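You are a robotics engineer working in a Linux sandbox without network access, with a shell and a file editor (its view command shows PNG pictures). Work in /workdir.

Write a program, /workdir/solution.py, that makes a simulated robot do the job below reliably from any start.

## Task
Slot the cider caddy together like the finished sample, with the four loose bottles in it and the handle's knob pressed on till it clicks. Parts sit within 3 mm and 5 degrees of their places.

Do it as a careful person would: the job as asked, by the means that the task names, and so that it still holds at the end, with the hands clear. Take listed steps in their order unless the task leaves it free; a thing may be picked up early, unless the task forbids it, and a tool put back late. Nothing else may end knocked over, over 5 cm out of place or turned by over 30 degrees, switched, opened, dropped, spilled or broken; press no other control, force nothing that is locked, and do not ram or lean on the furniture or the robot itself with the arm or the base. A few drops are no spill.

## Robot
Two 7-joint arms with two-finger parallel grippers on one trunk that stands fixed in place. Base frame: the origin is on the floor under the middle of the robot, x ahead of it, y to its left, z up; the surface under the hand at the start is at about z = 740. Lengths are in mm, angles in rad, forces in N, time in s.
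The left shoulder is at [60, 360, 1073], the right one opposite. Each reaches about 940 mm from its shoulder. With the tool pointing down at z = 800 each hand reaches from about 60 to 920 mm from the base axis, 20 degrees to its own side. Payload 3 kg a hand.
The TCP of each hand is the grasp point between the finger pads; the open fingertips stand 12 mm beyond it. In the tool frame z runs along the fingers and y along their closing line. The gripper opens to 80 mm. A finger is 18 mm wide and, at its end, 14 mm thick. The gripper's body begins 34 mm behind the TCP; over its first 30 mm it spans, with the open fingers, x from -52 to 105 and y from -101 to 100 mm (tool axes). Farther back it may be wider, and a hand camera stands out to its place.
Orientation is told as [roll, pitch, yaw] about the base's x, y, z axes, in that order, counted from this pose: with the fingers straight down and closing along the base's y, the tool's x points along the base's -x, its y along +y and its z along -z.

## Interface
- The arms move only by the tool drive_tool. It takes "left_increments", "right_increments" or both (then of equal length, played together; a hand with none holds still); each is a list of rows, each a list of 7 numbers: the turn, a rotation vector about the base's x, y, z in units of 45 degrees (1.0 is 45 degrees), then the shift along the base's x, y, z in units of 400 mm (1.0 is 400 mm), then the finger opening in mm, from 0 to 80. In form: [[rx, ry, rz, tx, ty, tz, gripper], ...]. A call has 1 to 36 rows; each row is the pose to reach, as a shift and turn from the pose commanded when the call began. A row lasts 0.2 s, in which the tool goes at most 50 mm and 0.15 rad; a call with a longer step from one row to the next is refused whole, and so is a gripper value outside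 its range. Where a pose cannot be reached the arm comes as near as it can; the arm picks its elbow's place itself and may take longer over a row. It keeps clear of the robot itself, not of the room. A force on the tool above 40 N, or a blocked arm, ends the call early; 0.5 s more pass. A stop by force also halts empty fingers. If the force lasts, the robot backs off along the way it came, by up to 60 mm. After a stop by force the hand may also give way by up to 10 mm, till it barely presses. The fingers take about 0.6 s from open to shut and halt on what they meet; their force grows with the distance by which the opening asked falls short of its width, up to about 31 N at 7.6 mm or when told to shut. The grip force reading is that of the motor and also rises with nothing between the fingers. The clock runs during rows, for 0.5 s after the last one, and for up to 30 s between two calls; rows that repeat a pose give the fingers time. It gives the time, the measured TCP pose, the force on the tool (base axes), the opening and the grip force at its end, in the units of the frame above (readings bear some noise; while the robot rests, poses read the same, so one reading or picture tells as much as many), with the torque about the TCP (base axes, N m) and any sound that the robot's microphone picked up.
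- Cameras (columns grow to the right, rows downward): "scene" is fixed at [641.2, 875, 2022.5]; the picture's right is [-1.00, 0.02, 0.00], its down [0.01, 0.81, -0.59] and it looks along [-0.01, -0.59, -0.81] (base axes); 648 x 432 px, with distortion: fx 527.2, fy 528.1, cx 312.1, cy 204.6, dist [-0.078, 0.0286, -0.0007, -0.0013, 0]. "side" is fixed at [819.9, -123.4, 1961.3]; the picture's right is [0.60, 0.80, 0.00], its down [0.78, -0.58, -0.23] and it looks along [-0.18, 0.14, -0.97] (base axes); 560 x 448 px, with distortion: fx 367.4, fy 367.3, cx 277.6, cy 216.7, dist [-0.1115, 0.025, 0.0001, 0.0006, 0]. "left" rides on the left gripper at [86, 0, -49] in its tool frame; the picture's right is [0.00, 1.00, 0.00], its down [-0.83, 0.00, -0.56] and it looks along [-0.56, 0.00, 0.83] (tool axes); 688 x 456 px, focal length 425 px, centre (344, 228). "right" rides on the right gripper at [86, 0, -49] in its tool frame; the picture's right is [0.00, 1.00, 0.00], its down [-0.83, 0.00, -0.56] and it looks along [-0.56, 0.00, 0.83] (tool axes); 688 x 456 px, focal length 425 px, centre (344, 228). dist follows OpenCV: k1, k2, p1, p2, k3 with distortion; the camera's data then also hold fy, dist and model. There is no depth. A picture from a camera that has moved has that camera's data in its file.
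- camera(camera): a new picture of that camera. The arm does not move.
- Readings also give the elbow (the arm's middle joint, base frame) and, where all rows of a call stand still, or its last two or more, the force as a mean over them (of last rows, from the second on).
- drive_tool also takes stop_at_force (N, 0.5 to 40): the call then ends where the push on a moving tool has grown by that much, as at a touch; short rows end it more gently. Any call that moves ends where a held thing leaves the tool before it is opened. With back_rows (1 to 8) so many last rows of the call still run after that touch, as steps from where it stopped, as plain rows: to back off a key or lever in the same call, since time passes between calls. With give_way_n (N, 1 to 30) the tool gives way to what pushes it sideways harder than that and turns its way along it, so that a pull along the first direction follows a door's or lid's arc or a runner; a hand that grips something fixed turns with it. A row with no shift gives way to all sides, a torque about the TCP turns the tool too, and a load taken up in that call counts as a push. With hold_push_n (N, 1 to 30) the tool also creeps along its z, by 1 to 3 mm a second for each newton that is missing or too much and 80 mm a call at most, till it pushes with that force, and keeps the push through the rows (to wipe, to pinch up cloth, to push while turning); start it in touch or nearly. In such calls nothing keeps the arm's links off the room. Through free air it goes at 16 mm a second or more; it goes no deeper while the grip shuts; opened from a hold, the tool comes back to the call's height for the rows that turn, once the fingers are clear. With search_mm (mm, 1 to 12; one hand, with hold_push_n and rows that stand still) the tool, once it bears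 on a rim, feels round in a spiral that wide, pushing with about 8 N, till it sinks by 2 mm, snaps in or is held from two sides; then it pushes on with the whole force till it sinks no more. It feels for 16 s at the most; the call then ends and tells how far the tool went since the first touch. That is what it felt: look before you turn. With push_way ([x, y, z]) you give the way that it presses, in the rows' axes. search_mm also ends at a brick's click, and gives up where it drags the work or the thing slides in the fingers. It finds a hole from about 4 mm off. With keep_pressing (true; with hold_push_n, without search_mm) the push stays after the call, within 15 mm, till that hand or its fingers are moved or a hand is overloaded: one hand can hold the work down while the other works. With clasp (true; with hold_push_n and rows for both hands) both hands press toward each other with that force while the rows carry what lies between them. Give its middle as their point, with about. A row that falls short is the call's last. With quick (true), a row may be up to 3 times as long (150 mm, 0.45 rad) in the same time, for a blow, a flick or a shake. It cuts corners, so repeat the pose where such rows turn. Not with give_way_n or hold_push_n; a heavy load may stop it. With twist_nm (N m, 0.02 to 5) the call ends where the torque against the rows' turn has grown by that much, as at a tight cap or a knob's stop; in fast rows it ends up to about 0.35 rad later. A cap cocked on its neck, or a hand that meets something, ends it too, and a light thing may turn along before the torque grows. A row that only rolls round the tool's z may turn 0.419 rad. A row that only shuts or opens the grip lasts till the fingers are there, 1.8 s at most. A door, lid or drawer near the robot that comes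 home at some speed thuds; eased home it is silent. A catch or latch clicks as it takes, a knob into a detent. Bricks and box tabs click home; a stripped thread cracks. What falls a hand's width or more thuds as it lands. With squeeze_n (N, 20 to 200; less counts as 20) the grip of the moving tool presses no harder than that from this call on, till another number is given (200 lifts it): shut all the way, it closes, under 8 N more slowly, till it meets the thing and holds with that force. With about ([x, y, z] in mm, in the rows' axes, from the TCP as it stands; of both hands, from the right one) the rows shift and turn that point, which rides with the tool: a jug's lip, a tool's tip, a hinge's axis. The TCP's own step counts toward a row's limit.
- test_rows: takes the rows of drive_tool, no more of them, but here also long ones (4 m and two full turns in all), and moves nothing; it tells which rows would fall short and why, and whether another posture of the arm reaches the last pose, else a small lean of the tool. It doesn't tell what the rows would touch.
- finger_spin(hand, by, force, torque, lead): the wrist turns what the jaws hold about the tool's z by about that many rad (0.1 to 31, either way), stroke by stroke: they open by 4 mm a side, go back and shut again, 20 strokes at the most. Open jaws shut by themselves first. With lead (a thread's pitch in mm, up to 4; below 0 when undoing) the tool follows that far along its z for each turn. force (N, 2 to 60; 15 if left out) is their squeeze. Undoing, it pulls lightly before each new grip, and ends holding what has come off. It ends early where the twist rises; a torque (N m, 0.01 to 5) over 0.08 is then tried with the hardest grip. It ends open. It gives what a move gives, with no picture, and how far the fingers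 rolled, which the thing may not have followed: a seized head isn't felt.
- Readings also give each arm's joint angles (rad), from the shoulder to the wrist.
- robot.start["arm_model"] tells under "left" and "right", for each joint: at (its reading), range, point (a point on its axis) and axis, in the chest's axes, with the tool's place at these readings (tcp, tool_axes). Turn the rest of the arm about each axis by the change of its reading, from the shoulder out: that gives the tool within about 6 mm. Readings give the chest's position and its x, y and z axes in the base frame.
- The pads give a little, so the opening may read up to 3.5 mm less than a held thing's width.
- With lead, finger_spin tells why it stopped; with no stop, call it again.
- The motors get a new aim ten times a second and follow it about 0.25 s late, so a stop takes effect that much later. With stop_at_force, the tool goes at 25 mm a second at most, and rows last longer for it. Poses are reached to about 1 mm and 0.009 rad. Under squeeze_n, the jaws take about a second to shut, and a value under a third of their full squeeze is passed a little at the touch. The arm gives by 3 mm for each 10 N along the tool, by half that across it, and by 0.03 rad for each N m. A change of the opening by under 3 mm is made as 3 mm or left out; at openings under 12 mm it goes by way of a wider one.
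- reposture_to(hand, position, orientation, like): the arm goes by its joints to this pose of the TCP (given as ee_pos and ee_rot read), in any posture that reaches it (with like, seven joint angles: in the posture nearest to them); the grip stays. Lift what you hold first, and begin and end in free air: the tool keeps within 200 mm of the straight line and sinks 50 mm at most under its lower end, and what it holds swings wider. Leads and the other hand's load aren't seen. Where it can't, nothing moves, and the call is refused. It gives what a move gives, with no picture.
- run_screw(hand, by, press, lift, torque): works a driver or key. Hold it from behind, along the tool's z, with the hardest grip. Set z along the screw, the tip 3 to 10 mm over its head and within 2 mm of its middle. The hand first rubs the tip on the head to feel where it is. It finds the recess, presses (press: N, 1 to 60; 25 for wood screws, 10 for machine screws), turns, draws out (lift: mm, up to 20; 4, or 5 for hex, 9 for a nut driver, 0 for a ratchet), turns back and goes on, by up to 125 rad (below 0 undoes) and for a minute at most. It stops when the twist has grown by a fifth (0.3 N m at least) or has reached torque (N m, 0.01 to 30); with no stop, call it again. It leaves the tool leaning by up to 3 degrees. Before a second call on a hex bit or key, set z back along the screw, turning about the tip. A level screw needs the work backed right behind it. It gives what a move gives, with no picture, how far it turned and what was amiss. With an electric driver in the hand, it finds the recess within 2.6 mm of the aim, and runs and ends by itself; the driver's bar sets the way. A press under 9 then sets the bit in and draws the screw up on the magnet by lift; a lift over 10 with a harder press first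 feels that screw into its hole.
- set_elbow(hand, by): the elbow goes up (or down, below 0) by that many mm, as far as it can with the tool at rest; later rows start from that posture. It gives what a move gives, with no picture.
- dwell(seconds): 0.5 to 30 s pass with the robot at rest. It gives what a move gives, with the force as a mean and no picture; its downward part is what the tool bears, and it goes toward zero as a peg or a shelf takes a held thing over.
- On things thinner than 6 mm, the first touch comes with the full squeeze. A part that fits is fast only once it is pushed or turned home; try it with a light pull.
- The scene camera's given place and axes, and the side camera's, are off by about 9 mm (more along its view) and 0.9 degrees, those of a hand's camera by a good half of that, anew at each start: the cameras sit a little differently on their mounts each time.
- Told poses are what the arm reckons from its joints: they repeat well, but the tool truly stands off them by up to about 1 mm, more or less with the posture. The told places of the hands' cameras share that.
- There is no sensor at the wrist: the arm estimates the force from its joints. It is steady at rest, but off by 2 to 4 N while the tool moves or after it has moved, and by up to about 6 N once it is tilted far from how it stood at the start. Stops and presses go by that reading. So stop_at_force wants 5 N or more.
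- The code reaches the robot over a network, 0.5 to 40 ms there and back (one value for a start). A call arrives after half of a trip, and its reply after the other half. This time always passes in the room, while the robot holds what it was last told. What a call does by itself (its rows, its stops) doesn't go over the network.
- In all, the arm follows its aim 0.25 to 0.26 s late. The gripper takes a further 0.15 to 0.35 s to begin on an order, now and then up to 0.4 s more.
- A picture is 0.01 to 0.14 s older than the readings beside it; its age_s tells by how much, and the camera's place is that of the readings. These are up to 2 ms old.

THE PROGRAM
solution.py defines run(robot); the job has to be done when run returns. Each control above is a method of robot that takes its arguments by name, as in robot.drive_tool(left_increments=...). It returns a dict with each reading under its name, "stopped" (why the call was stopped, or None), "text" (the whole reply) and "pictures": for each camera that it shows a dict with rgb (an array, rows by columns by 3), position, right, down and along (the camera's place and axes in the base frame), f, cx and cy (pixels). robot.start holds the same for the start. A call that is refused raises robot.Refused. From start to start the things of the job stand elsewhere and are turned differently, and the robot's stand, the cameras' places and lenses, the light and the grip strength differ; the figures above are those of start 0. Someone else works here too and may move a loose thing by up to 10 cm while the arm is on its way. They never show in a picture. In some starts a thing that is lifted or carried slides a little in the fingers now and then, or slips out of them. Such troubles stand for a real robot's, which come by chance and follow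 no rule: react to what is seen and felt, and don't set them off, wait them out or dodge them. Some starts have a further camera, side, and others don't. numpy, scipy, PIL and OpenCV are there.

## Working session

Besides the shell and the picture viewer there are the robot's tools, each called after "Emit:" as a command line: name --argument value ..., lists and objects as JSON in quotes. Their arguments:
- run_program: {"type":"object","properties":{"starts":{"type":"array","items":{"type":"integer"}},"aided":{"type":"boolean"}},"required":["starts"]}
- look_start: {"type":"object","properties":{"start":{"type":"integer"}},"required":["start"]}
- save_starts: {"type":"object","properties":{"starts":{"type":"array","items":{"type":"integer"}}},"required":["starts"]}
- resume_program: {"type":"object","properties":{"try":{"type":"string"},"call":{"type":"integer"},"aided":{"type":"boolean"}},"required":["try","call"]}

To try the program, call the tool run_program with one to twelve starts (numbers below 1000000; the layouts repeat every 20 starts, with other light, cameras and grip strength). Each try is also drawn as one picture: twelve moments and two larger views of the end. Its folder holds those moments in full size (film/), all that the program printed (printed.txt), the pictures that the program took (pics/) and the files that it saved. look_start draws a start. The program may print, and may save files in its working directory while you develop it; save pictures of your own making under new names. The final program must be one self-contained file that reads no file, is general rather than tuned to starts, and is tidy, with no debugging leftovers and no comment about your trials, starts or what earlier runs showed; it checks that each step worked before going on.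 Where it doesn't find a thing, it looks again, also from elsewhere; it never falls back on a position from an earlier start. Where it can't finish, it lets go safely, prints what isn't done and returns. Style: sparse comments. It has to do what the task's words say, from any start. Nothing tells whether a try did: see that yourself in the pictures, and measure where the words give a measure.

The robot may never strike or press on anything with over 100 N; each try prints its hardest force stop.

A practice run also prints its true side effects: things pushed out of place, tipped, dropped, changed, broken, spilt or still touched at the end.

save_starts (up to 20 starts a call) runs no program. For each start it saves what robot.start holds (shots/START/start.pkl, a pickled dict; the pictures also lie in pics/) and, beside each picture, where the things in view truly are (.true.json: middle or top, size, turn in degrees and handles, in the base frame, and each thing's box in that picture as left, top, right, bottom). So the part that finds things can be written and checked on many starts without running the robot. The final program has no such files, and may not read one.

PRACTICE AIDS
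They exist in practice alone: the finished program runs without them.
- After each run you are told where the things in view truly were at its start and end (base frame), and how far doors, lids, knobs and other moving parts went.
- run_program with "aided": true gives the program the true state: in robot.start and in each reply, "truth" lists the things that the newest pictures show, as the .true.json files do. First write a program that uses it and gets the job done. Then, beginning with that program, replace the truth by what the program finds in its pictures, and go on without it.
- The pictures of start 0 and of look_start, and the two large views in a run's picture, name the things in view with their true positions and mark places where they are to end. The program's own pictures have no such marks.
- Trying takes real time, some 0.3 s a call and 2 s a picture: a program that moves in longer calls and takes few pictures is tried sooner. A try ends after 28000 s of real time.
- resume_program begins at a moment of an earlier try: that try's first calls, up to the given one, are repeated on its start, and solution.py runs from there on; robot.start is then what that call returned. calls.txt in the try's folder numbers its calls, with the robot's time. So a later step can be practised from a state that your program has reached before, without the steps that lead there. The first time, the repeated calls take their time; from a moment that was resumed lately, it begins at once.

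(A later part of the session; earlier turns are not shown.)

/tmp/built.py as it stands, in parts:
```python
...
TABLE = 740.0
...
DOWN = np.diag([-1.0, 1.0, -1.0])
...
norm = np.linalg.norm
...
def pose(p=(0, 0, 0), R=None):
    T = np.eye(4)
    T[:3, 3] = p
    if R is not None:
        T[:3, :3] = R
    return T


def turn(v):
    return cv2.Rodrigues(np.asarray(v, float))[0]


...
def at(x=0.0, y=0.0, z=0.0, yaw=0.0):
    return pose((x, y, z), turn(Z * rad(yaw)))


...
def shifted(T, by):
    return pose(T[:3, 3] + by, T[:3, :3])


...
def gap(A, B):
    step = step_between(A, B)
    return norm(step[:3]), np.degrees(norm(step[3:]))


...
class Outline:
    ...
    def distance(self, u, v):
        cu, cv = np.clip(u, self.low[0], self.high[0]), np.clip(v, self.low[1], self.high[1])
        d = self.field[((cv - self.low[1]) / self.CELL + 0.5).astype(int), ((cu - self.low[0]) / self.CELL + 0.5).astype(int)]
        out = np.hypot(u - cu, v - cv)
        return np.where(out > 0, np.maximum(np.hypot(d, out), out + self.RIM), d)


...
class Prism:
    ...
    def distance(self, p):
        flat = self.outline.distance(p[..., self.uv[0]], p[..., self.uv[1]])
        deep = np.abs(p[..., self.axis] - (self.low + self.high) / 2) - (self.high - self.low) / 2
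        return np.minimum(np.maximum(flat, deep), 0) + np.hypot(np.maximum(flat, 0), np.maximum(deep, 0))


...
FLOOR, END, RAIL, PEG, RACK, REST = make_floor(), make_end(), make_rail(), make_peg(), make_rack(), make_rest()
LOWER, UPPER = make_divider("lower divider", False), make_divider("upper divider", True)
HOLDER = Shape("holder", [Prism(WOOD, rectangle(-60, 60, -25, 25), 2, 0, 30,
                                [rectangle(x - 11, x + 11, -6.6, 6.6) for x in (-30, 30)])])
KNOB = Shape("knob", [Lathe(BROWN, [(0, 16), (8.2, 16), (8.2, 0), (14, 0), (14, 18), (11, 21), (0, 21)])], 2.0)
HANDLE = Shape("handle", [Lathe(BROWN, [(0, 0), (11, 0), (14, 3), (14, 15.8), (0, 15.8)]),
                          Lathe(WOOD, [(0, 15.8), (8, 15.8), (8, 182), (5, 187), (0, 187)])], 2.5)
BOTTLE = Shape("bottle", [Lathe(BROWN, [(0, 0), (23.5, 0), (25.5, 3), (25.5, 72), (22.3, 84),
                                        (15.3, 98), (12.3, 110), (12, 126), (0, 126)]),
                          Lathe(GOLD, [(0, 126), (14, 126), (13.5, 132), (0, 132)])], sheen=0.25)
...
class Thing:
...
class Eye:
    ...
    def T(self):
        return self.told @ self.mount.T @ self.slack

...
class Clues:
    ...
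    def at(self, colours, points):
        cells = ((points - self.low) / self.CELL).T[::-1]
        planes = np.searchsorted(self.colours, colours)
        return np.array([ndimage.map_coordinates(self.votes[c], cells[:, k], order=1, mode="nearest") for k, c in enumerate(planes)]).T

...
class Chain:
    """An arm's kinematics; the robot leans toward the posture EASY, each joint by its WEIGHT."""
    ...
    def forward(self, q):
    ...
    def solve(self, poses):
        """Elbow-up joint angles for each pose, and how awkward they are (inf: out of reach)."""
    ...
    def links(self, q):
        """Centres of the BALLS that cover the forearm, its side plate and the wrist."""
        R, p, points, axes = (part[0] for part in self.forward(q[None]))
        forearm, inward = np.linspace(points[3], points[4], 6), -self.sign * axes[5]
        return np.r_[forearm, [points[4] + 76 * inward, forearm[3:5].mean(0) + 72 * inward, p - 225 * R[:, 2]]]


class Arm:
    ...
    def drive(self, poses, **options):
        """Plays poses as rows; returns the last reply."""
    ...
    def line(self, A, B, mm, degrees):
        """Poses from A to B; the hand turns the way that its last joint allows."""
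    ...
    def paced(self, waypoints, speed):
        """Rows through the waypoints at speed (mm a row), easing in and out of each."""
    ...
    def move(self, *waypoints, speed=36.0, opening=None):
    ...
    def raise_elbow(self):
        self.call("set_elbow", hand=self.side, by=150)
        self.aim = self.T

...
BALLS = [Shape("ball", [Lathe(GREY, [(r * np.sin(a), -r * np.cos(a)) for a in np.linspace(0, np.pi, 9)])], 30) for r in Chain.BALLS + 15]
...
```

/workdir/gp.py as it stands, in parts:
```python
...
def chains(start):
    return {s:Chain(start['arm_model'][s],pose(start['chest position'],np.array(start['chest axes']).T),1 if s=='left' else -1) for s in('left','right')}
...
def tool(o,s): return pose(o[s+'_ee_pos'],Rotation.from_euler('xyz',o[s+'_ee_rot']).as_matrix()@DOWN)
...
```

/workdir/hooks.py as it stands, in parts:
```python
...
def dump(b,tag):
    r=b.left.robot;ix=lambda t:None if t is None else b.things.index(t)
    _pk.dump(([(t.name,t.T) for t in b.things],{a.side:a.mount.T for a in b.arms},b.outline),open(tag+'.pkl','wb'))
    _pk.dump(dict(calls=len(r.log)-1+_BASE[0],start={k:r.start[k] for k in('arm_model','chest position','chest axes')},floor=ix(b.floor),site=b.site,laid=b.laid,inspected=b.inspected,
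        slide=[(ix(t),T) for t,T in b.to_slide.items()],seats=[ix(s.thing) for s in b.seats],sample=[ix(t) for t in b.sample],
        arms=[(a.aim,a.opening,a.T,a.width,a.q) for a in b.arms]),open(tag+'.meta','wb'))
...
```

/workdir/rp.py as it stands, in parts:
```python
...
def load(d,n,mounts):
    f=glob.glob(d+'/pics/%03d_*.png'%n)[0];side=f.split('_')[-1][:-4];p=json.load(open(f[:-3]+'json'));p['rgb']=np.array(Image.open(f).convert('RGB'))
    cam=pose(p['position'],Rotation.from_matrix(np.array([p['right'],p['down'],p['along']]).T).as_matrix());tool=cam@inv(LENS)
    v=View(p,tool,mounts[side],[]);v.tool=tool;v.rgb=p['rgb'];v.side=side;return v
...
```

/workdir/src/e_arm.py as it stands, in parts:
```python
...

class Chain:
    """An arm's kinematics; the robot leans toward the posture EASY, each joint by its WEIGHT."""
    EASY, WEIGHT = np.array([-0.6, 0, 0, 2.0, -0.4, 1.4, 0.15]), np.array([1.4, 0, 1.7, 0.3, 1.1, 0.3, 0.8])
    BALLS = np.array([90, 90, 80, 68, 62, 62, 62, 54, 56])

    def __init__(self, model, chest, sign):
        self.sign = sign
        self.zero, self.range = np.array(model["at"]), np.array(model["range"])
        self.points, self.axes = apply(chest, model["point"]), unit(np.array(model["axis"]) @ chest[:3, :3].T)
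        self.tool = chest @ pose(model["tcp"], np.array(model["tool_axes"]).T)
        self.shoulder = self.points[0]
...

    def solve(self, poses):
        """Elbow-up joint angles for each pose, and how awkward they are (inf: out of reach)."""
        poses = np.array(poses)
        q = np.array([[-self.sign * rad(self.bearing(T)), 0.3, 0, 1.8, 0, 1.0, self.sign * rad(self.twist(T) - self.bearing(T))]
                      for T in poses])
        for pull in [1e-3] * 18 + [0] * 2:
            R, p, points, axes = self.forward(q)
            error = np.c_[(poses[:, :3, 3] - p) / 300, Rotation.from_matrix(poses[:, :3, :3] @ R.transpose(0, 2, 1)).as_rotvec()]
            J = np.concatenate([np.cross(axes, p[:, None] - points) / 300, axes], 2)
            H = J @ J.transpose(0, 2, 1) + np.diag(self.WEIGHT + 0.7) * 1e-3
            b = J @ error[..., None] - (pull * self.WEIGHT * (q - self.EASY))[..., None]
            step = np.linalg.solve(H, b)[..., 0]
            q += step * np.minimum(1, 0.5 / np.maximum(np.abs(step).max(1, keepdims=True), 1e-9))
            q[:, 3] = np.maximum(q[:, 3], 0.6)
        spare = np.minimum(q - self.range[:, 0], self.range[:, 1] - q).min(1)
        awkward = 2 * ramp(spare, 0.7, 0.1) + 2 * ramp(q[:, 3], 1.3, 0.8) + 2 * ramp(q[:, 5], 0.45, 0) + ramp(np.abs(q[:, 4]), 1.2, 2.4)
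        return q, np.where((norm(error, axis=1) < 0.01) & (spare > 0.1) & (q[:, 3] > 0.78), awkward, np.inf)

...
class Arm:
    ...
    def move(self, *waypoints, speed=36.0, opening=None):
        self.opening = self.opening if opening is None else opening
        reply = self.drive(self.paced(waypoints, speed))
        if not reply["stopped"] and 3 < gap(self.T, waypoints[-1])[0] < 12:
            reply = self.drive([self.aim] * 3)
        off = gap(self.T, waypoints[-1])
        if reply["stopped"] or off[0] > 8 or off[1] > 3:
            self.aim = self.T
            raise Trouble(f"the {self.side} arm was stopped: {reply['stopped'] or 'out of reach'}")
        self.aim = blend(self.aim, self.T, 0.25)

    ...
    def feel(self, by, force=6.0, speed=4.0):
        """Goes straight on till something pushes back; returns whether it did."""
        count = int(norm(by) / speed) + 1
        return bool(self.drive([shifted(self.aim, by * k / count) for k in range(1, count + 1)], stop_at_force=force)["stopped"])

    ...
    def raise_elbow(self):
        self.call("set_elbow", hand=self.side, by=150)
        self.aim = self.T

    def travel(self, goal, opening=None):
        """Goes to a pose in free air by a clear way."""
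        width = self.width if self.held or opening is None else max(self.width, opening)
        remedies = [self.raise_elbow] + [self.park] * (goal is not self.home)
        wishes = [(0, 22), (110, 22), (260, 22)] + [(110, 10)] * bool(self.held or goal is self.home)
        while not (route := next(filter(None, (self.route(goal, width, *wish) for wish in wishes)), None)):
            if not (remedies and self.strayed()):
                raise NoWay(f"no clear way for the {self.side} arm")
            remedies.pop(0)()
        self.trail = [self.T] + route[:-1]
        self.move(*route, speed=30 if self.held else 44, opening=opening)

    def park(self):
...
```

View /tmp/pick.png

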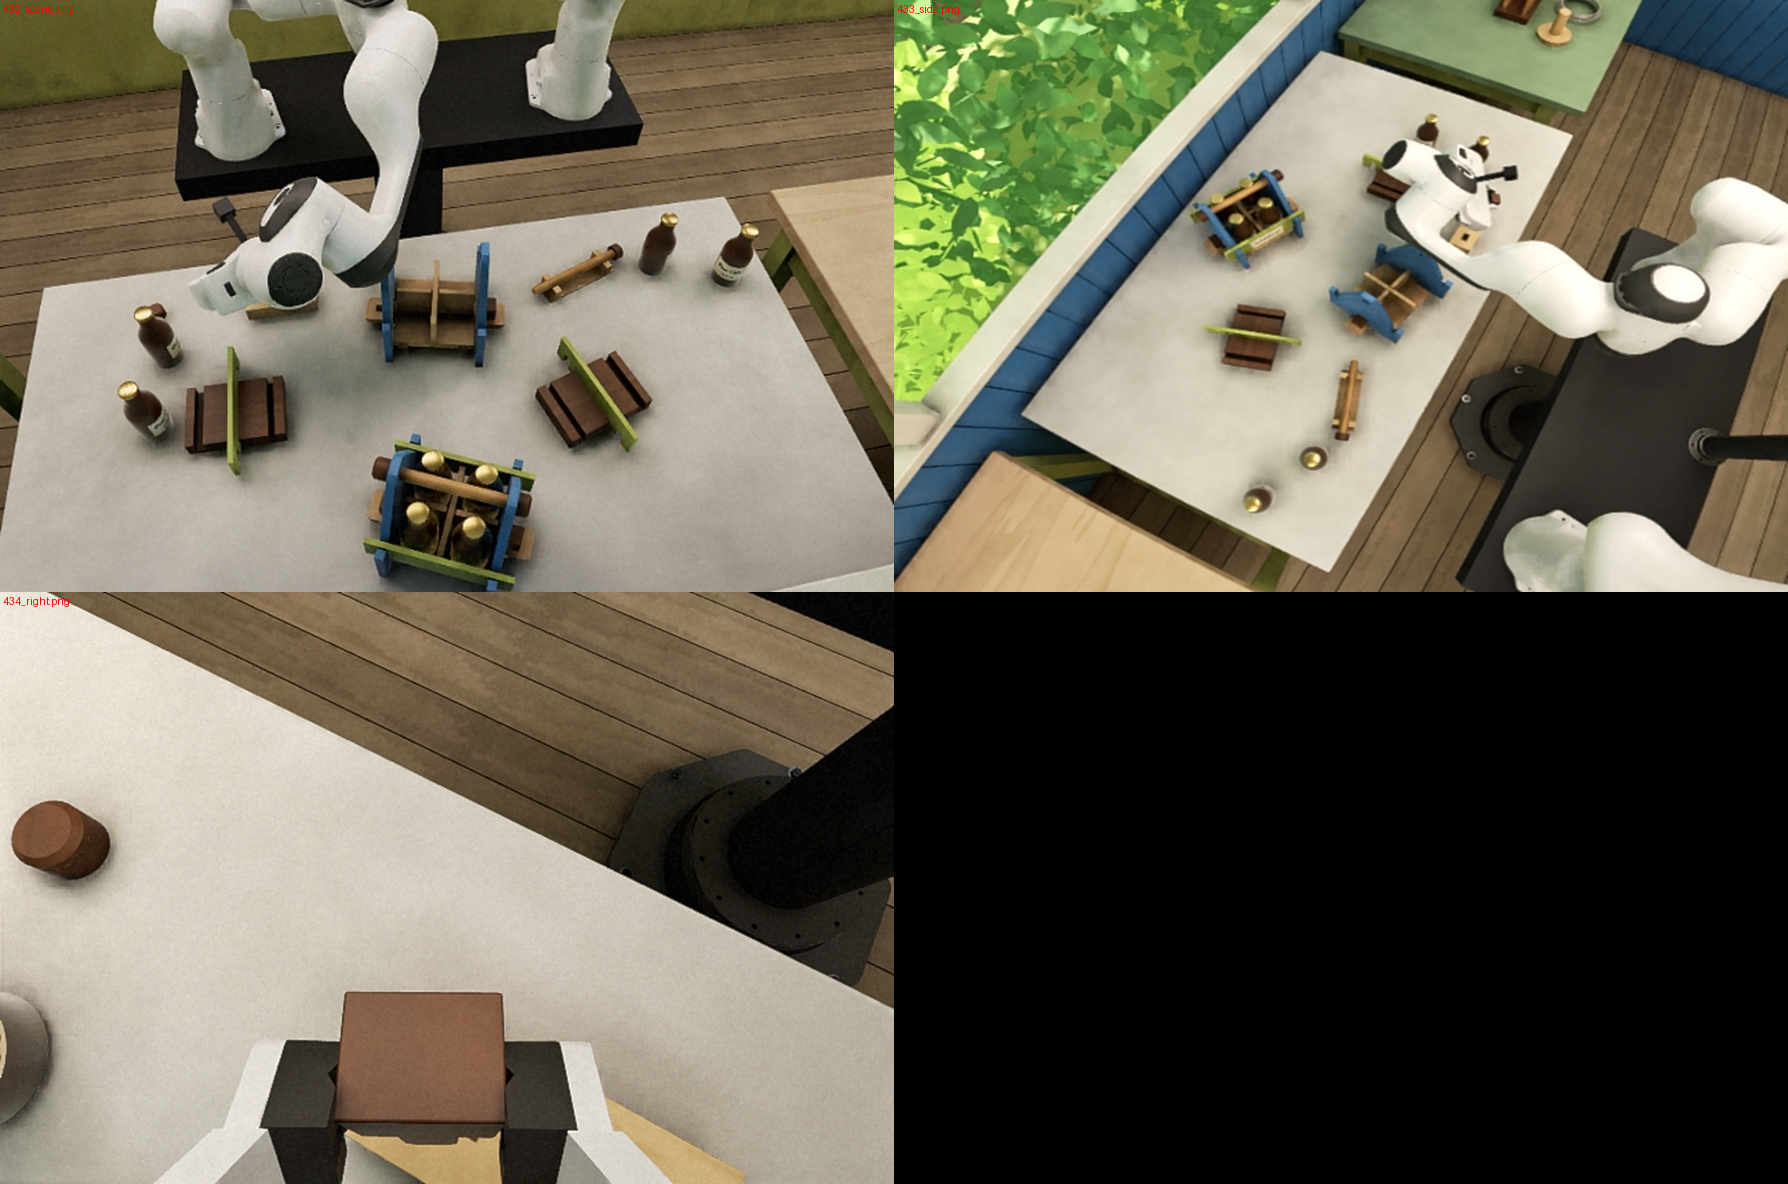

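```bash
cd /workdir && cat rp.py | head -20; cat > el4.py <<'EOF'
from gp import *
np.set_printoptions(precision=2,suppress=True,linewidth=220)
SH={s.name:s for s in (FLOOR,END,RAIL,PEG,RACK,REST,LOWER,UPPER,HOLDER,KNOB,HANDLE,BOTTLE)}
def fgap(c,q,things):
    b=c.links(np.array(q));return min((t.distance(b)-Chain.BALLS).min() for t in things)
out=[]
for f in sorted(glob.glob('runs/02[0-9]_start*/log.pkl')):
    log=pickle.load(open(f,'rb'));d=f[:-7]
    if 'arm_model' not in log[0][2]: continue
    ch=chains(log[0][2])
    S=[(pickle.load(open(m,'rb'))['calls'],pickle.load(open(m[:-4]+'pkl','rb'))[0]) for m in sorted(glob.glob(d+'s??.meta'))]
    for (c0,a),(c1,b) in zip(S,S[1:]):
        things=[Thing(SH[n],T) for n,T in a if n in(END.name,BOTTLE.name,HANDLE.name) and any(m==n and gap(T,U)[0]<12 for m,U in b)]
        for i in range(c0+1,c1+1):
            n,k,o=log[i]
            if n!='drive_tool' or not o: continue
            for s in('left','right'):
                if s+'_increments' in k:
                    q=np.array(o[s+'_joint angles']);T=tool(o,s)
                    g=fgap(ch[s],q,things)
                    if g<45:
                        qm=ch[s].solve([T])[0][0];pts=ch[s].forward(qm[None])[2][0]
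                        out.append((g,fgap(ch[s],qm,things),d[5:-1],i,s,np.array(o[s+'_elbow']),pts[3].round(),q,len(k[s+'_increments'])))
pickle.dump(out,open('/tmp/el4.pkl','wb'))
out.sort(key=lambda r:r[0]);seen=set()
print(len(out))
for r in out:
    key=r[2],r[3]//25
    if key in seen: continue
    seen.add(key)
    if len(seen)>32: break
    print('%.0f model %.0f'%r[:2],*r[2:])
EOF
time python3 el4.py
```

```text
# offline: free fit of handle and caddy in pictures of an un-aided try
import glob,json,pickle,sys
from PIL import Image
exec(''.join(open(f).read() for f in sorted(glob.glob('/workdir/src/*.py'))))
np.set_printoptions(precision=2,suppress=True,linewidth=200)
SH={s.name:s for s in (FLOOR,END,RAIL,PEG,RACK,REST,LOWER,UPPER,HOLDER,KNOB,HANDLE,BOTTLE)}
def load(d,n,mounts):
    f=glob.glob(d+'/pics/%03d_*.png'%n)[0];side=f.split('_')[-1][:-4];p=json.load(open(f[:-3]+'json'));p['rgb']=np.array(Image.open(f).convert('RGB'))
    cam=pose(p['position'],Rotation.from_matrix(np.array([p['right'],p['down'],p['along']]).T).as_matrix());tool=cam@inv(LENS)
    v=View(p,tool,mounts[side],[]);v.tool=tool;v.rgb=p['rgb'];v.side=side;return v
def draw(v,things,name,s=2):
    im=cv2.resize(v.rgb,None,fx=s,fy=s,interpolation=cv2.INTER_CUBIC)
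    for t in things:
        e=Edges(v,t,[o for o in things if o is not t],3)
        for q in v.project(apply(t.T,e.points)): cv2.circle(im,tuple(np.round((q+.5)*s-.5).astype(int)),1,(255,0,0),-1)
    Image.fromarray(im).save(name)
if __name__=='__main__':
    w=pickle.load(open('runs/028_start103/s17.pkl','rb'));meta=pickle.load(open('runs/028_start103/s17.meta','rb'))
    mounts={}
    for k,T in w[1].items(): mounts[k]=Mount();mounts[k].T=TTraceback (most recent call last):
  File "/workdir/el4.py", line 15, in <module>
    n,k,o=log[i]
          ~~~^^^
IndexError: list index out of range

real	0m12.780s
user	0m11.738s
sys	0m0.399s
```

```bash
cd /workdir && sed -i 's/for i in range(c0+1,c1+1):/for i in range(c0+1,min(c1+1,len(log))):/; s/    ch=chains(log\[0\]\[2\])$/    ch=chains(log[0][2])\n    if log[0][2]["time_s"]>0: continue/' el4.py && time python3 el4.py
```

```text
187
1 model 16 022_start11 490 right [ 336.  -203.9 1152. ] [ 372. -293. 1146.] [ 0.59  1.08 -0.29  1.2   0.33  0.9  -0.81] 2
6 model 31 023_start34 108 right [ 349.9 -377.2 1221.8] [ 343. -435. 1218.] [-0.04  0.84 -0.07  1.66  0.08  0.64  0.01] 11
11 model 11 022_start5 815 right [ 253.  -246.  1310.1] [ 303. -310. 1286.] [ 0.44  0.51  0.25  2.1   2.08  1.07 -0.65] 12
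12 model 47 022_start11 686 left [ 211.    96.1 1191. ] [ 326.  310. 1256.] [-1.86 -1.06  2.12  1.68  0.73  1.   -1.64] 23
16 model 50 021_start0 499 right [ 235.   -99.1 1161.8] [ 341. -276. 1218.] [-1.94 -1.15  2.15  1.41  0.72  1.18 -1.4 ] 2
18 model 24 022_start9 550 right [ 289.9 -155.1 1179.9] [ 326. -197. 1168.] [ 0.73  0.98 -0.03  1.16 -0.28  1.03 -1.4 ] 2
18 model 18 022_start5 843 right [ 215.  -208.2 1317. ] [ 300. -448. 1277.] [ 0.96  0.49 -0.49  2.4   0.54  0.72 -3.26] 2
18 model 24 022_start9 547 right [ 289.9 -155.  1180.9] [ 326. -197. 1168.] [ 0.73  0.98 -0.03  1.17 -0.28  1.03 -1.4 ] 23
20 model 49 021_start7 919 left [ 213.    96.1 1189.8] [ 330.  250. 1221.] [-1.89 -1.03  2.3   1.46  0.55  1.11 -1.22] 24
24 model 34 023_start32 445 left [ 316.1  212.2 1213. ] [ 343.  259. 1200.] [ 0.51  0.87  0.04  1.35 -0.34  1.01 -1.12] 2
25 model 52 022_start5 476 right [ 241.  -139.9 1233.1] [ 327. -307. 1253.] [-2.06 -0.86  2.39  1.66  0.41  1.   -1.2 ] 23
26 model 82 022_start10 623 left [ 333.9  210.  1167.9] [ 371.  359. 1171.] [ 0.63  1.05 -0.51  1.38  0.47  0.61 -2.8 ] 2
26 model 20 021_start4 149 left [ 346.2  334.9 1228.1] [ 353.  370. 1218.] [ 0.03  0.83  0.2   1.61 -0.61  0.63 -1.83] 6
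26 model 19 025_start24 148 left [ 343.9  328.  1230. ] [ 352.  370. 1219.] [ 0.07  0.81  0.15  1.62 -0.57  0.59 -1.84] 6
26 model 20 021_start4 150 left [ 346.2  334.9 1228.1] [ 353.  370. 1218.] [ 0.03  0.82  0.2   1.61 -0.61  0.63 -1.83] 2
27 model 15 025_start27 166 left [ 307.   246.  1253.8] [ 340.  330. 1238.] [ 0.45  0.73 -0.05  1.79 -0.37  0.47 -1.96] 6
27 model 54 021_start2 433 left [ 354.9  248.  1157. ] [ 373.  362. 1165.] [ 0.49  1.09 -0.52  1.21  0.55  0.98 -0.72] 7
27 model 25 025_start38 151 right [ 326.  -396.1 1258.1] [ 327. -390. 1259.] [-0.19  0.72  0.19  1.93 -0.25  0.52  1.13] 11
27 model 43 022_start10 494 right [ 238.1 -205.1 1298.8] [ 281. -354. 1313.] [ 0.95  0.6  -0.73  2.09 -0.15  1.37 -0.59] 26
29 model 26 025_start38 149 right [ 322.9 -396.9 1262.9] [ 323. -391. 1263.] [-0.2   0.7   0.2   1.94 -0.25  0.53  1.12] 1
30 model 31 021_start7 848 right [ 318.1 -361.  1273. ] [ 318. -474. 1237.] [-0.05  0.66  0.16  2.12  1.44  1.09  0.4 ] 13
30 model 42 023_start35 499 right [ 375.1 -300.1 1133.9] [ 381. -353. 1133.] [ 0.25  1.13 -0.24  1.01  0.27  1.01  0.19] 7
30 model 42 023_start35 500 right [ 375.1 -300.1 1133.9] [ 381. -353. 1133.] [ 0.25  1.13 -0.24  1.01  0.27  1.01  0.19] 2
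32 model 31 021_start7 851 right [ 318. -360. 1273.] [ 318. -475. 1236.] [-0.05  0.66  0.16  2.12  1.45  1.09  0.4 ] 2
32 model 32 022_start5 92 right [ 282.9 -158.9 1203.1] [ 325. -204. 1184.] [ 0.69  0.91  0.15  1.6  -0.62  2.19 -0.24] 32
32 model 26 025_start37 481 right [ 378.1 -328.9 1140.1] [ 370. -436. 1145.] [ 0.21  1.13 -0.44  1.18  1.28  1.04  1.2 ] 7
33 model 47 023_start34 405 right [ 244.1 -126.  1206.9] [ 337. -265. 1218.] [-2.07 -0.94  2.48  1.45  0.48  1.01 -1.22] 2
34 model 49 025_start38 707 left [ 276.9  204.  1260.1] [ 331.  309. 1248.] [ 0.7   0.71 -0.26  1.67  0.06  0.82 -1.26] 23
34 model 38 021_start0 175 left [ 339.  337. 1242.] [ 332.  311. 1247.] [-0.01  0.78  0.33  1.74 -0.75  0.52  1.12] 7
35 model 36 022_start5 100 right [ 281.9 -196.  1247. ] [ 324. -247. 1228.] [ 0.58  0.76  0.17  1.9  -0.64  2.04 -0.19] 2
36 model 97 021_start7 459 left [ 301.8  300.1 1283.9] [ 349.  465. 1184.] [ 0.11  0.63  0.42  2.09  1.03  0.38 -2.11] 2
36 model 65 022_start11 668 left [ 217.9  101.1 1194.1] [ 325.  307. 1258.] [-1.88 -1.05  2.1   1.61  0.7   1.05 -1.63] 7
real	0m15.557s
user	0m15.171s
sys	0m0.268s
```

```bash
cd /workdir && cat > el5.py <<'EOF'
from gp import *
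from scipy.optimize import least_squares
np.set_printoptions(precision=3,suppress=True,linewidth=220)
data,ch=pickle.load(open('/tmp/el.pkl','rb'))
D=[d for d in data if d[2]=='drive_tool' and d[7] is not None and not d[9] and int(d[0][:3])>=20 and len(d[8])>=6]
rng=np.random.default_rng(0);print(len(D))
def pack(D):
    P=np.zeros((len(D),36,4,4));n=np.array([len(d[8]) for d in D])
    for i,d in enumerate(D):
        T0=d[7][0];r=np.array(d[8]);R=Rotation.from_rotvec(r[:,:3]*np.pi/4).as_matrix()@T0[:3,:3]
        P[i,:len(r),:3,:3]=R;P[i,:len(r),:3,3]=T0[:3,3]+r[:,3:6]*400;P[i,len(r):]=P[i,len(r)-1];P[i,:,3,3]=1
    return P,n,np.array([d[7][1] for d in D]),np.array([d[5] for d in D])
def sim(c,P,n,q,x):
    M,W,E,r=np.exp(x[:7]),x[7:14],x[14:21],x[21]
    q=q.copy()
    for k in range(36):
        a=n>k
        if not a.any(): break
        R,p,points,axes=c.forward(q[a]);T=P[a,k]
        err=np.c_[(T[:,:3,3]-p)/300,Rotation.from_matrix(T[:,:3,:3]@R.transpose(0,2,1)).as_rotvec()]
        J=np.concatenate([np.cross(axes,p[:,None]-points)/300,axes],2)
        H=J@J.transpose(0,2,1)+np.diag(M)*1e-4
        s=np.linalg.solve(H,np.concatenate([J@err[...,None],-(1e-4*W*(q[a]-E))[...,None]],2))
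        pull=s[...,1];q[a]+=s[...,0]+pull*(r/np.sqrt(r*r+(pull**2).sum(1)))[:,None]
        q[a]=np.clip(q[a],c.range[:,0],c.range[:,1])
    return q
sets={s:pack([d for d in D if d[3]==s]) for s in('left','right')}
sub={s:tuple(v[rng.permutation(len(v))[:0]] for v in sets[s]) for s in sets}
for s in sets:
    ix=rng.permutation(len(sets[s][1]))[:700];sub[s]=tuple(v[ix] for v in sets[s])
def res(x,S): return np.concatenate([ch[s].forward(sim(ch[s],*S[s][:3],x))[2][:,3]-ch[s].forward(S[s][3])[2][:,3] for s in S])
def stat(x): e=norm(res(x,sets),axis=1);print(np.percentile(e,[50,90,97,99,99.8,100]).round())
if __name__=='__main__':
    x=np.r_[np.zeros(7),0*Chain.WEIGHT,Chain.EASY,.05];stat(x)
    x=np.r_[np.zeros(7),.03*Chain.WEIGHT,Chain.EASY,.1];stat(x)
    x0=x.copy()
    r=least_squares(lambda x:np.r_[res(x,sub).ravel(),3*(x-x0)],x,loss='soft_l1',f_scale=10,x_scale=np.r_[[.3]*7,[.01]*7,[.3]*7,.02],diff_step=None,max_nfev=14)
    print(np.exp(r.x[:7]),r.x[7:14],r.x[14:21],r.x[21]);stat(r.x);np.save('/tmp/x5.npy',r.x)
EOF
time python3 el5.py
```

```text
5975
[  1.   7.  25. 112. 187. 457.]
[ 19.  68. 123. 245. 407. 500.]
[2.701 0.266 2.174 1.257 4.038 4.133 2.578] [ 0.009  0.001  0.002  0.009 -0.004  0.019  0.02 ] [-0.271  0.062 -0.308  1.946 -0.228  1.664 -0.048] 0.0630304478493169
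[  2.  14.  41. 112. 287. 501.]
real	0m39.082s
user	0m38.876s
sys	0m0.271s
```

```bash
cd /workdir && cat p.py; ls src; grep -n "def distance" -A14 src/*.py | head -70; grep -n "joint angles\|set_elbow\|reposture\|def drive_tool\|def test_rows" -A3 mock.py | cut -c1-220 | head -70; cat ev.sh bexp.sh
```

```text
import re
def sub(f,a,b,n=1):
    s=open(f).read()
    assert s.count(a)>=1,(f,a)
    assert n==0 or s.count(a)==n,(f,a,s.count(a))
    open(f,'w').write(s.replace(a,b))
def cut(f,a,b,new):
    s=open(f).read();i=s.index(a);j=s.index(b,i) if b else len(s)
    open(f,'w').write(s[:i]+new+s[j:])
G='/workdir/src/g_plan.py';H='/workdir/src/h_job.py';E_='/workdir/src/e_arm.py';F='/workdir/src/f_bench.py';D='/workdir/src/d_search.py';C='/workdir/src/c_vision.py';B='/workdir/src/b_parts.py';A='/workdir/src/a_geometry.py'
a_geometry.py
b_parts.py
c0_colour.py
c_vision.py
d_search.py
e_arm.py
f_bench.py
g_plan.py
h_job.py
z_note.py
src/a_geometry.py:109:    def distance(self, u, v):
src/a_geometry.py-110-        cu, cv = np.clip(u, self.low[0], self.high[0]), np.clip(v, self.low[1], self.high[1])
src/a_geometry.py-111-        d = self.field[((cv - self.low[1]) / self.CELL + 0.5).astype(int), ((cu - self.low[0]) / self.CELL + 0.5).astype(int)]
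src/a_geometry.py-112-        out = np.hypot(u - cu, v - cv)
src/a_geometry.py-113-        return np.where(out > 0, np.maximum(np.hypot(d, out), out + self.RIM), d)
src/a_geometry.py-114-
src/a_geometry.py-115-
src/a_geometry.py-116-def oriented(loop, sign):
src/a_geometry.py-117-    loop = np.array(loop, float)
src/a_geometry.py-118-    area = np.sum(loop[:, 0] * np.roll(loop[:, 1], -1) - loop[:, 1] * np.roll(loop[:, 0], -1))
src/a_geometry.py-119-    return loop if area * sign > 0 else loop[::-1]
src/a_geometry.py-120-
src/a_geometry.py-121-
src/a_geometry.py-122-class Prism:
src/a_geometry.py-123-    """A polygon with holes, drawn out along one axis."""
--
src/a_geometry.py:146:    def distance(self, p):
src/a_geometry.py-147-        flat = self.outline.distance(p[..., self.uv[0]], p[..., self.uv[1]])
src/a_geometry.py-148-        deep = np.abs(p[..., self.axis] - (self.low + self.high) / 2) - (self.high - self.low) / 2
src/a_geometry.py-149-        return np.minimum(np.maximum(flat, deep), 0) + np.hypot(np.maximum(flat, 0), np.maximum(deep, 0))
src/a_geometry.py-150-
src/a_geometry.py-151-
src/a_geometry.py-152-class Lathe:
src/a_geometry.py-153-    """A profile of (radius, height) turned about z."""
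src/a_geometry.py-154-    SIDES = 32
src/a_geometry.py-155-
src/a_geometry.py-156-    def __init__(self, colour, profile):
src/a_geometry.py-157-        self.colour = colour
src/a_geometry.py-158-        profile = np.array(profile, float)
src/a_geometry.py-159-        self.outline = Outline([np.r_[profile, profile[::-1] * [-1, 1]]])
src/a_geometry.py-160-        side = np.diff(profile, axis=0)
--
src/a_geometry.py:178:    def distance(self, p):
src/a_geometry.py-179-        return self.outline.distance(np.hypot(p[..., 0], p[..., 1]), p[..., 2])
src/a_geometry.py-180-
src/a_geometry.py-181-
src/a_geometry.py-182-def rectangle(u0, u1, v0, v1):
src/a_geometry.py-183-    return [(u0, v0), (u1, v0), (u1, v1), (u0, v1)]
src/a_geometry.py-184-
src/a_geometry.py-185-
src/a_geometry.py-186-def circle(u, v, radius):
src/a_geometry.py-187-    return [(u + radius * np.cos(a), v + radius * np.sin(a)) for a in np.arange(24) * np.pi / 12]
src/a_geometry.py-188-
src/a_geometry.py-189-
src/a_geometry.py-190-def mirrored(half):
src/a_geometry.py-191-    return half + [(-u, v) for u, v in half[::-1]]
src/a_geometry.py-192-
--
src/a_geometry.py:220:    def distance(self, p):
src/a_geometry.py-221-        return np.min([solid.distance(p) for solid in self.solids], 0)
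src/a_geometry.py-222-
src/a_geometry.py-223-    def entry(self, eye, points, short=1.0):
src/a_geometry.py-224-        """Share of the way from the eye to each point at which this shape is met; inf where it is not."""
src/a_geometry.py-225-        way = points - eye
src/a_geometry.py-226-        length = norm(way, axis=1)
src/a_geometry.py-227-        with np.errstate(divide="ignore", invalid="ignore"):
src/a_geometry.py-228-            t0, t1 = (self.low - 0.2 - eye) / way, (self.high + 0.2 - eye) / way
src/a_geometry.py-229-        t = np.maximum(np.minimum(t0, t1).max(1), 0)
src/a_geometry.py-230-        last = np.minimum(np.maximum(t0, t1).min(1), 1 - short / length)
src/a_geometry.py-231-        found = np.full(len(points), np.inf)
src/a_geometry.py-232-        live = np.flatnonzero(t < last)
src/a_geometry.py-233-        for _ in range(60):
src/a_geometry.py-234-            if not len(live):
--
src/c_vision.py:29:    def distance(self, points):
src/c_vision.py-30-        return self.shape.distance(apply(inv(self.T), points))
src/c_vision.py-31-
src/c_vision.py-32-
src/c_vision.py-33-def restore_poses(poses):
src/c_vision.py-34-    for thing, T in poses.items():
10:        s.o[h+'_joint angles']=getattr(s.job,h).chain.solve([T])[0][0]
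11:    def drive_tool(s,**k):
12-        s.n+=1
13-        for h in('left','right'):
14-            r=k.get(h+'_increments')
--
20:    def test_rows(s,**k): s.n+=1;return {'text':''}
21:    def set_elbow(s,**k): return dict(s.o,stopped=None,text='')
22:    def reposture_to(s,**k): return dict(s.o,stopped=None,text='')
23-class MJob(Job):
24-    def spot_check(s,thing,views): return 0,0
25-    def watch(s,*a,**k): return {t:(1,100) for t in s.things}
# ev.sh run starts... : events
r=$1; shift
for s in "$@"; do echo "=== $s"; grep -E "^(INJECT|TROUBLE|  raise|found|shift|correct|  REPLY|caught|caddy|slide)" runs/${r}_start$s/notes.txt | grep -v "heard thud'\]\|heard snap'\]\|N'\]$\|cannot get a view\|raise the .* slipped" | cut -c1-170 | head -${N:-40}; done
cd /workdir; cat src/*.py exp.py hooks.py > solution.py
```

```bash
cd /workdir && cp -r src src_031 && cat > q.py <<'EOF'
from p import *
sub(E_,'''            R, p, points, axes = self.forward(q)
            error = np.c_[(poses[:, :3, 3] - p) / 300, Rotation.from_matrix(poses[:, :3, :3] @ R.transpose(0, 2, 1)).as_rotvec()]
            J = np.concatenate([np.cross(axes, p[:, None] - points) / 300, axes], 2)
            H = J''','''            error, J = self.miss(q, poses)
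            H = J''')
sub(E_,'''    def solve(self, poses):
''','''    def miss(self, q, poses):
        """How far the tool is off the poses, and how each joint moves it."""
        R, p, points, axes = self.forward(q)
        error = np.c_[(poses[:, :3, 3] - p) / 300, Rotation.from_matrix(poses[:, :3, :3] @ R.transpose(0, 2, 1)).as_rotvec()]
        return error, np.concatenate([np.cross(axes, p[:, None] - points) / 300, axes], 2)

    def follow(self, q, poses):
        """Joint angles along the poses from q on: the robot moves its joints no more than it must, so the elbow may drift."""
        path = []
        for T in poses:
            (error,), (J,) = self.miss(q[None], T[None])
            q = np.clip(q + np.linalg.solve(J @ J.T + 1e-4 * np.eye(7), J @ error), *self.range.T)
            path.append(q)
        return path

    def raised(self, q, T):
        """The posture in which the tool stays at T and the elbow is up to ELBOW_LIFT higher."""
        first = height = self.links(q)[0, 2]
        while height < first + ELBOW_LIFT:
            swivel = np.linalg.svd(self.miss(q[None], T[None])[1][0].T)[2][-1]
            turned = max((self.follow(q + way * swivel, [T])[0] for way in (0.08, -0.08)), key=lambda q: self.links(q)[0, 2])
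            if self.links(turned)[0, 2] < height + 1:
                break
            q, height = turned, self.links(turned)[0, 2]
        return q

    def solve(self, poses):
''')
sub(E_,'''class Chain:
    """An arm's kinematics; the robot leans toward the posture EASY, each joint by its WEIGHT."""
''','''ELBOW_LIFT = 150


class Chain:
    """An arm's kinematics; plans are made for postures near EASY, each joint counting by its WEIGHT."""
''')
sub(E_,'hand=self.side, by=150)','hand=self.side, by=ELBOW_LIFT)')
sub(E_,'''        self.opening = self.opening if opening is None else opening
        reply = self.drive(self.paced(waypoints, speed))
''','''        self.mind_elbow(self.paced(waypoints, 36), 16)
        self.opening = self.opening if opening is None else opening
        reply = self.drive(self.paced(waypoints, speed))
''')
sub(E_,'''        count = int(norm(by) / speed) + 1
''','''        self.mind_elbow(self.line(self.aim, shifted(self.aim, by), 20, 7), 6)
        count = int(norm(by) / speed) + 1
''')
sub(E_,'''    def travel(self, goal, opening=None):
''','''    def headroom(self, q, poses):
        """The least gap between the forearm and the things, as the robot will carry it along the poses from q on."""
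        balls = np.array([self.chain.links(joints)[:-1] for joints in self.chain.follow(q, poses)])
        return min((gaps - Chain.BALLS[:-1]).min() for gaps in [balls[..., 2] - TABLE] + [t.distance(balls) for t in self.obstacles()])

    def mind_elbow(self, poses, margin):
        """Raises the elbow where the forearm would else come within the margin of something."""
        room = self.headroom(self.q, poses)
        if room < margin and self.headroom(self.chain.raised(self.q, self.T), poses) > room + 4:
            self.raise_elbow()

    def travel(self, goal, opening=None):
''')
sub(E_,'''        self.move(*route, speed=30 if self.held else 44, opening=opening)
''','''        stages = [route]
        if self.headroom(self.q, self.paced(route, 36)) < 16:
            stages = [[T] for A, B in zip(self.trail, route) for T in self.line(A, B, 120, 35)]
        for stage in stages:
            self.move(*stage, speed=30 if self.held else 44, opening=opening)
''')
EOF
python3 q.py && cat > el6.py <<'EOF'
from gp import *
import time
np.set_printoptions(precision=2,suppress=True,linewidth=220)
class A(Arm):
    def __init__(s,c,things): s.chain=c;s.th=things
    def obstacles(s): return s.th
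log=pickle.load(open('runs/028_start103/log.pkl','rb'));ch=chains(log[0][2])
q=np.array([1.34, 1.426, -1.405, 1.913, 0.74, 1.822, -1.061]);T=pose([496.2,-329.1,868.1],Rotation.from_euler('xyz',[0.004,0.867,0.491]).as_matrix()@DOWN)
a=A(ch['right'],[Thing(END,at(561,-110,740,171))])
r=a.chain.raised(q,T)
print('incident',a.headroom(q,[T]),'raised',a.headroom(r,[T]),r,a.chain.links(r)[0],'model',a.headroom(a.chain.solve([T])[0][0],[T]))
q=np.array([1.539, 1.285, -1.901, 2.983, 1.932, 1.656, 1.148]);T=pose([415.5,-449.2,957.6],Rotation.from_euler('xyz',[0.002,0.79,-2.653]).as_matrix()@DOWN)
r=a.chain.raised(q,T);print(r,a.chain.links(r)[0],'true: [1.834, 0.768, -2.194, 2.955, 1.719, 1.127, 1.03] [77.0, -163.8, 1334.0]')
out=[];N=0;t0=time.time();runs=0
for f in sorted(glob.glob('runs/02[1-9]_start*/log.pkl')):
    log=pickle.load(open(f,'rb'));d=f[:-7]
    if 'arm_model' not in log[0][2] or log[0][2]['time_s']>0: continue
    ch=chains(log[0][2]);runs+=1
    S=[(pickle.load(open(m,'rb'))['calls'],pickle.load(open(m[:-4]+'pkl','rb'))[0]) for m in sorted(glob.glob(d+'s??.meta'))]
    last={}
    for i,(n,k,o) in enumerate(log):
        if o and 'left_ee_pos' in o: last[i]=o
        elif i: last[i]=last[i-1]
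    for (c0,a),(c1,b) in zip(S,S[1:]):
        things=[Thing(SH[n],T) for n,T in a if any(m==n and gap(T,U)[0]<12 for m,U in b)]
        for i in range(c0+1,min(c1+1,len(log))):
            n,k,o=log[i]
            if n!='drive_tool' or not o: continue
            for s in('left','right'):
                if len(k.get(s+'_increments',[]))>3:
                    p=last[i-1];q=np.array(p[s+'_joint angles']);T0=tool(p,s);N+=1
                    poses=[pose(T0[:3,3]+np.array(r[3:6])*400,turn(np.array(r[:3])*np.pi/4)@T0[:3,:3]) for r in k[s+'_increments']]
                    arm=A(ch[s],things);g=arm.headroom(q,poses)
                    if g<16: out.append((g,arm.headroom(ch[s].raised(q,T0),poses),d[5:-1],i,s,len(poses),'stop_at_force' in k,round(gap(poses[-1],T0)[0])))
print(runs,N,len(out),(time.time()-t0)/N)
for r in sorted(out)[:40]: print('%.0f raised %.0f'%r[:2],*r[2:])
EOF
time python3 el6.py
```

```text
incident -12.623358745640822 raised 27.818610685164444 [ 1.1   0.82 -1.    1.97  0.28  1.54 -0.65] [ 240.96 -159.81 1257.07] model 91.01977890342016
[ 1.87  0.74 -2.23  2.95  1.71  1.09  1.03] [  71.23 -173.52 1340.94] true: [1.834, 0.768, -2.194, 2.955, 1.719, 1.127, 1.03] [77.0, -163.8, 1334.0]
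25 5739 14 0.009858713641900347
-49 raised 121 022_start11 619 left 21 False 576
-36 raised 140 021_start4 281 left 23 False 591
-17 raised 19 022_start10 557 right 26 False 178
-2 raised -3 025_start27 744 right 36 False 396
-1 raised -1 022_start11 489 right 8 True 11
-0 raised 103 023_start34 670 right 35 False 375
3 raised 3 023_start34 108 right 11 True 16
4 raised 4 022_start11 491 right 10 True 36
6 raised 6 023_start34 110 right 9 False 40
6 raised 6 023_start34 107 right 5 False 17
7 raised 6 022_start11 486 right 7 False 32
11 raised 22 022_start11 686 left 23 True 57
11 raised 23 023_start34 104 right 27 False 577
14 raised 39 022_start11 690 left 9 False 40
real	0m58.287s
user	0m57.509s
sys	0m0.280s
```

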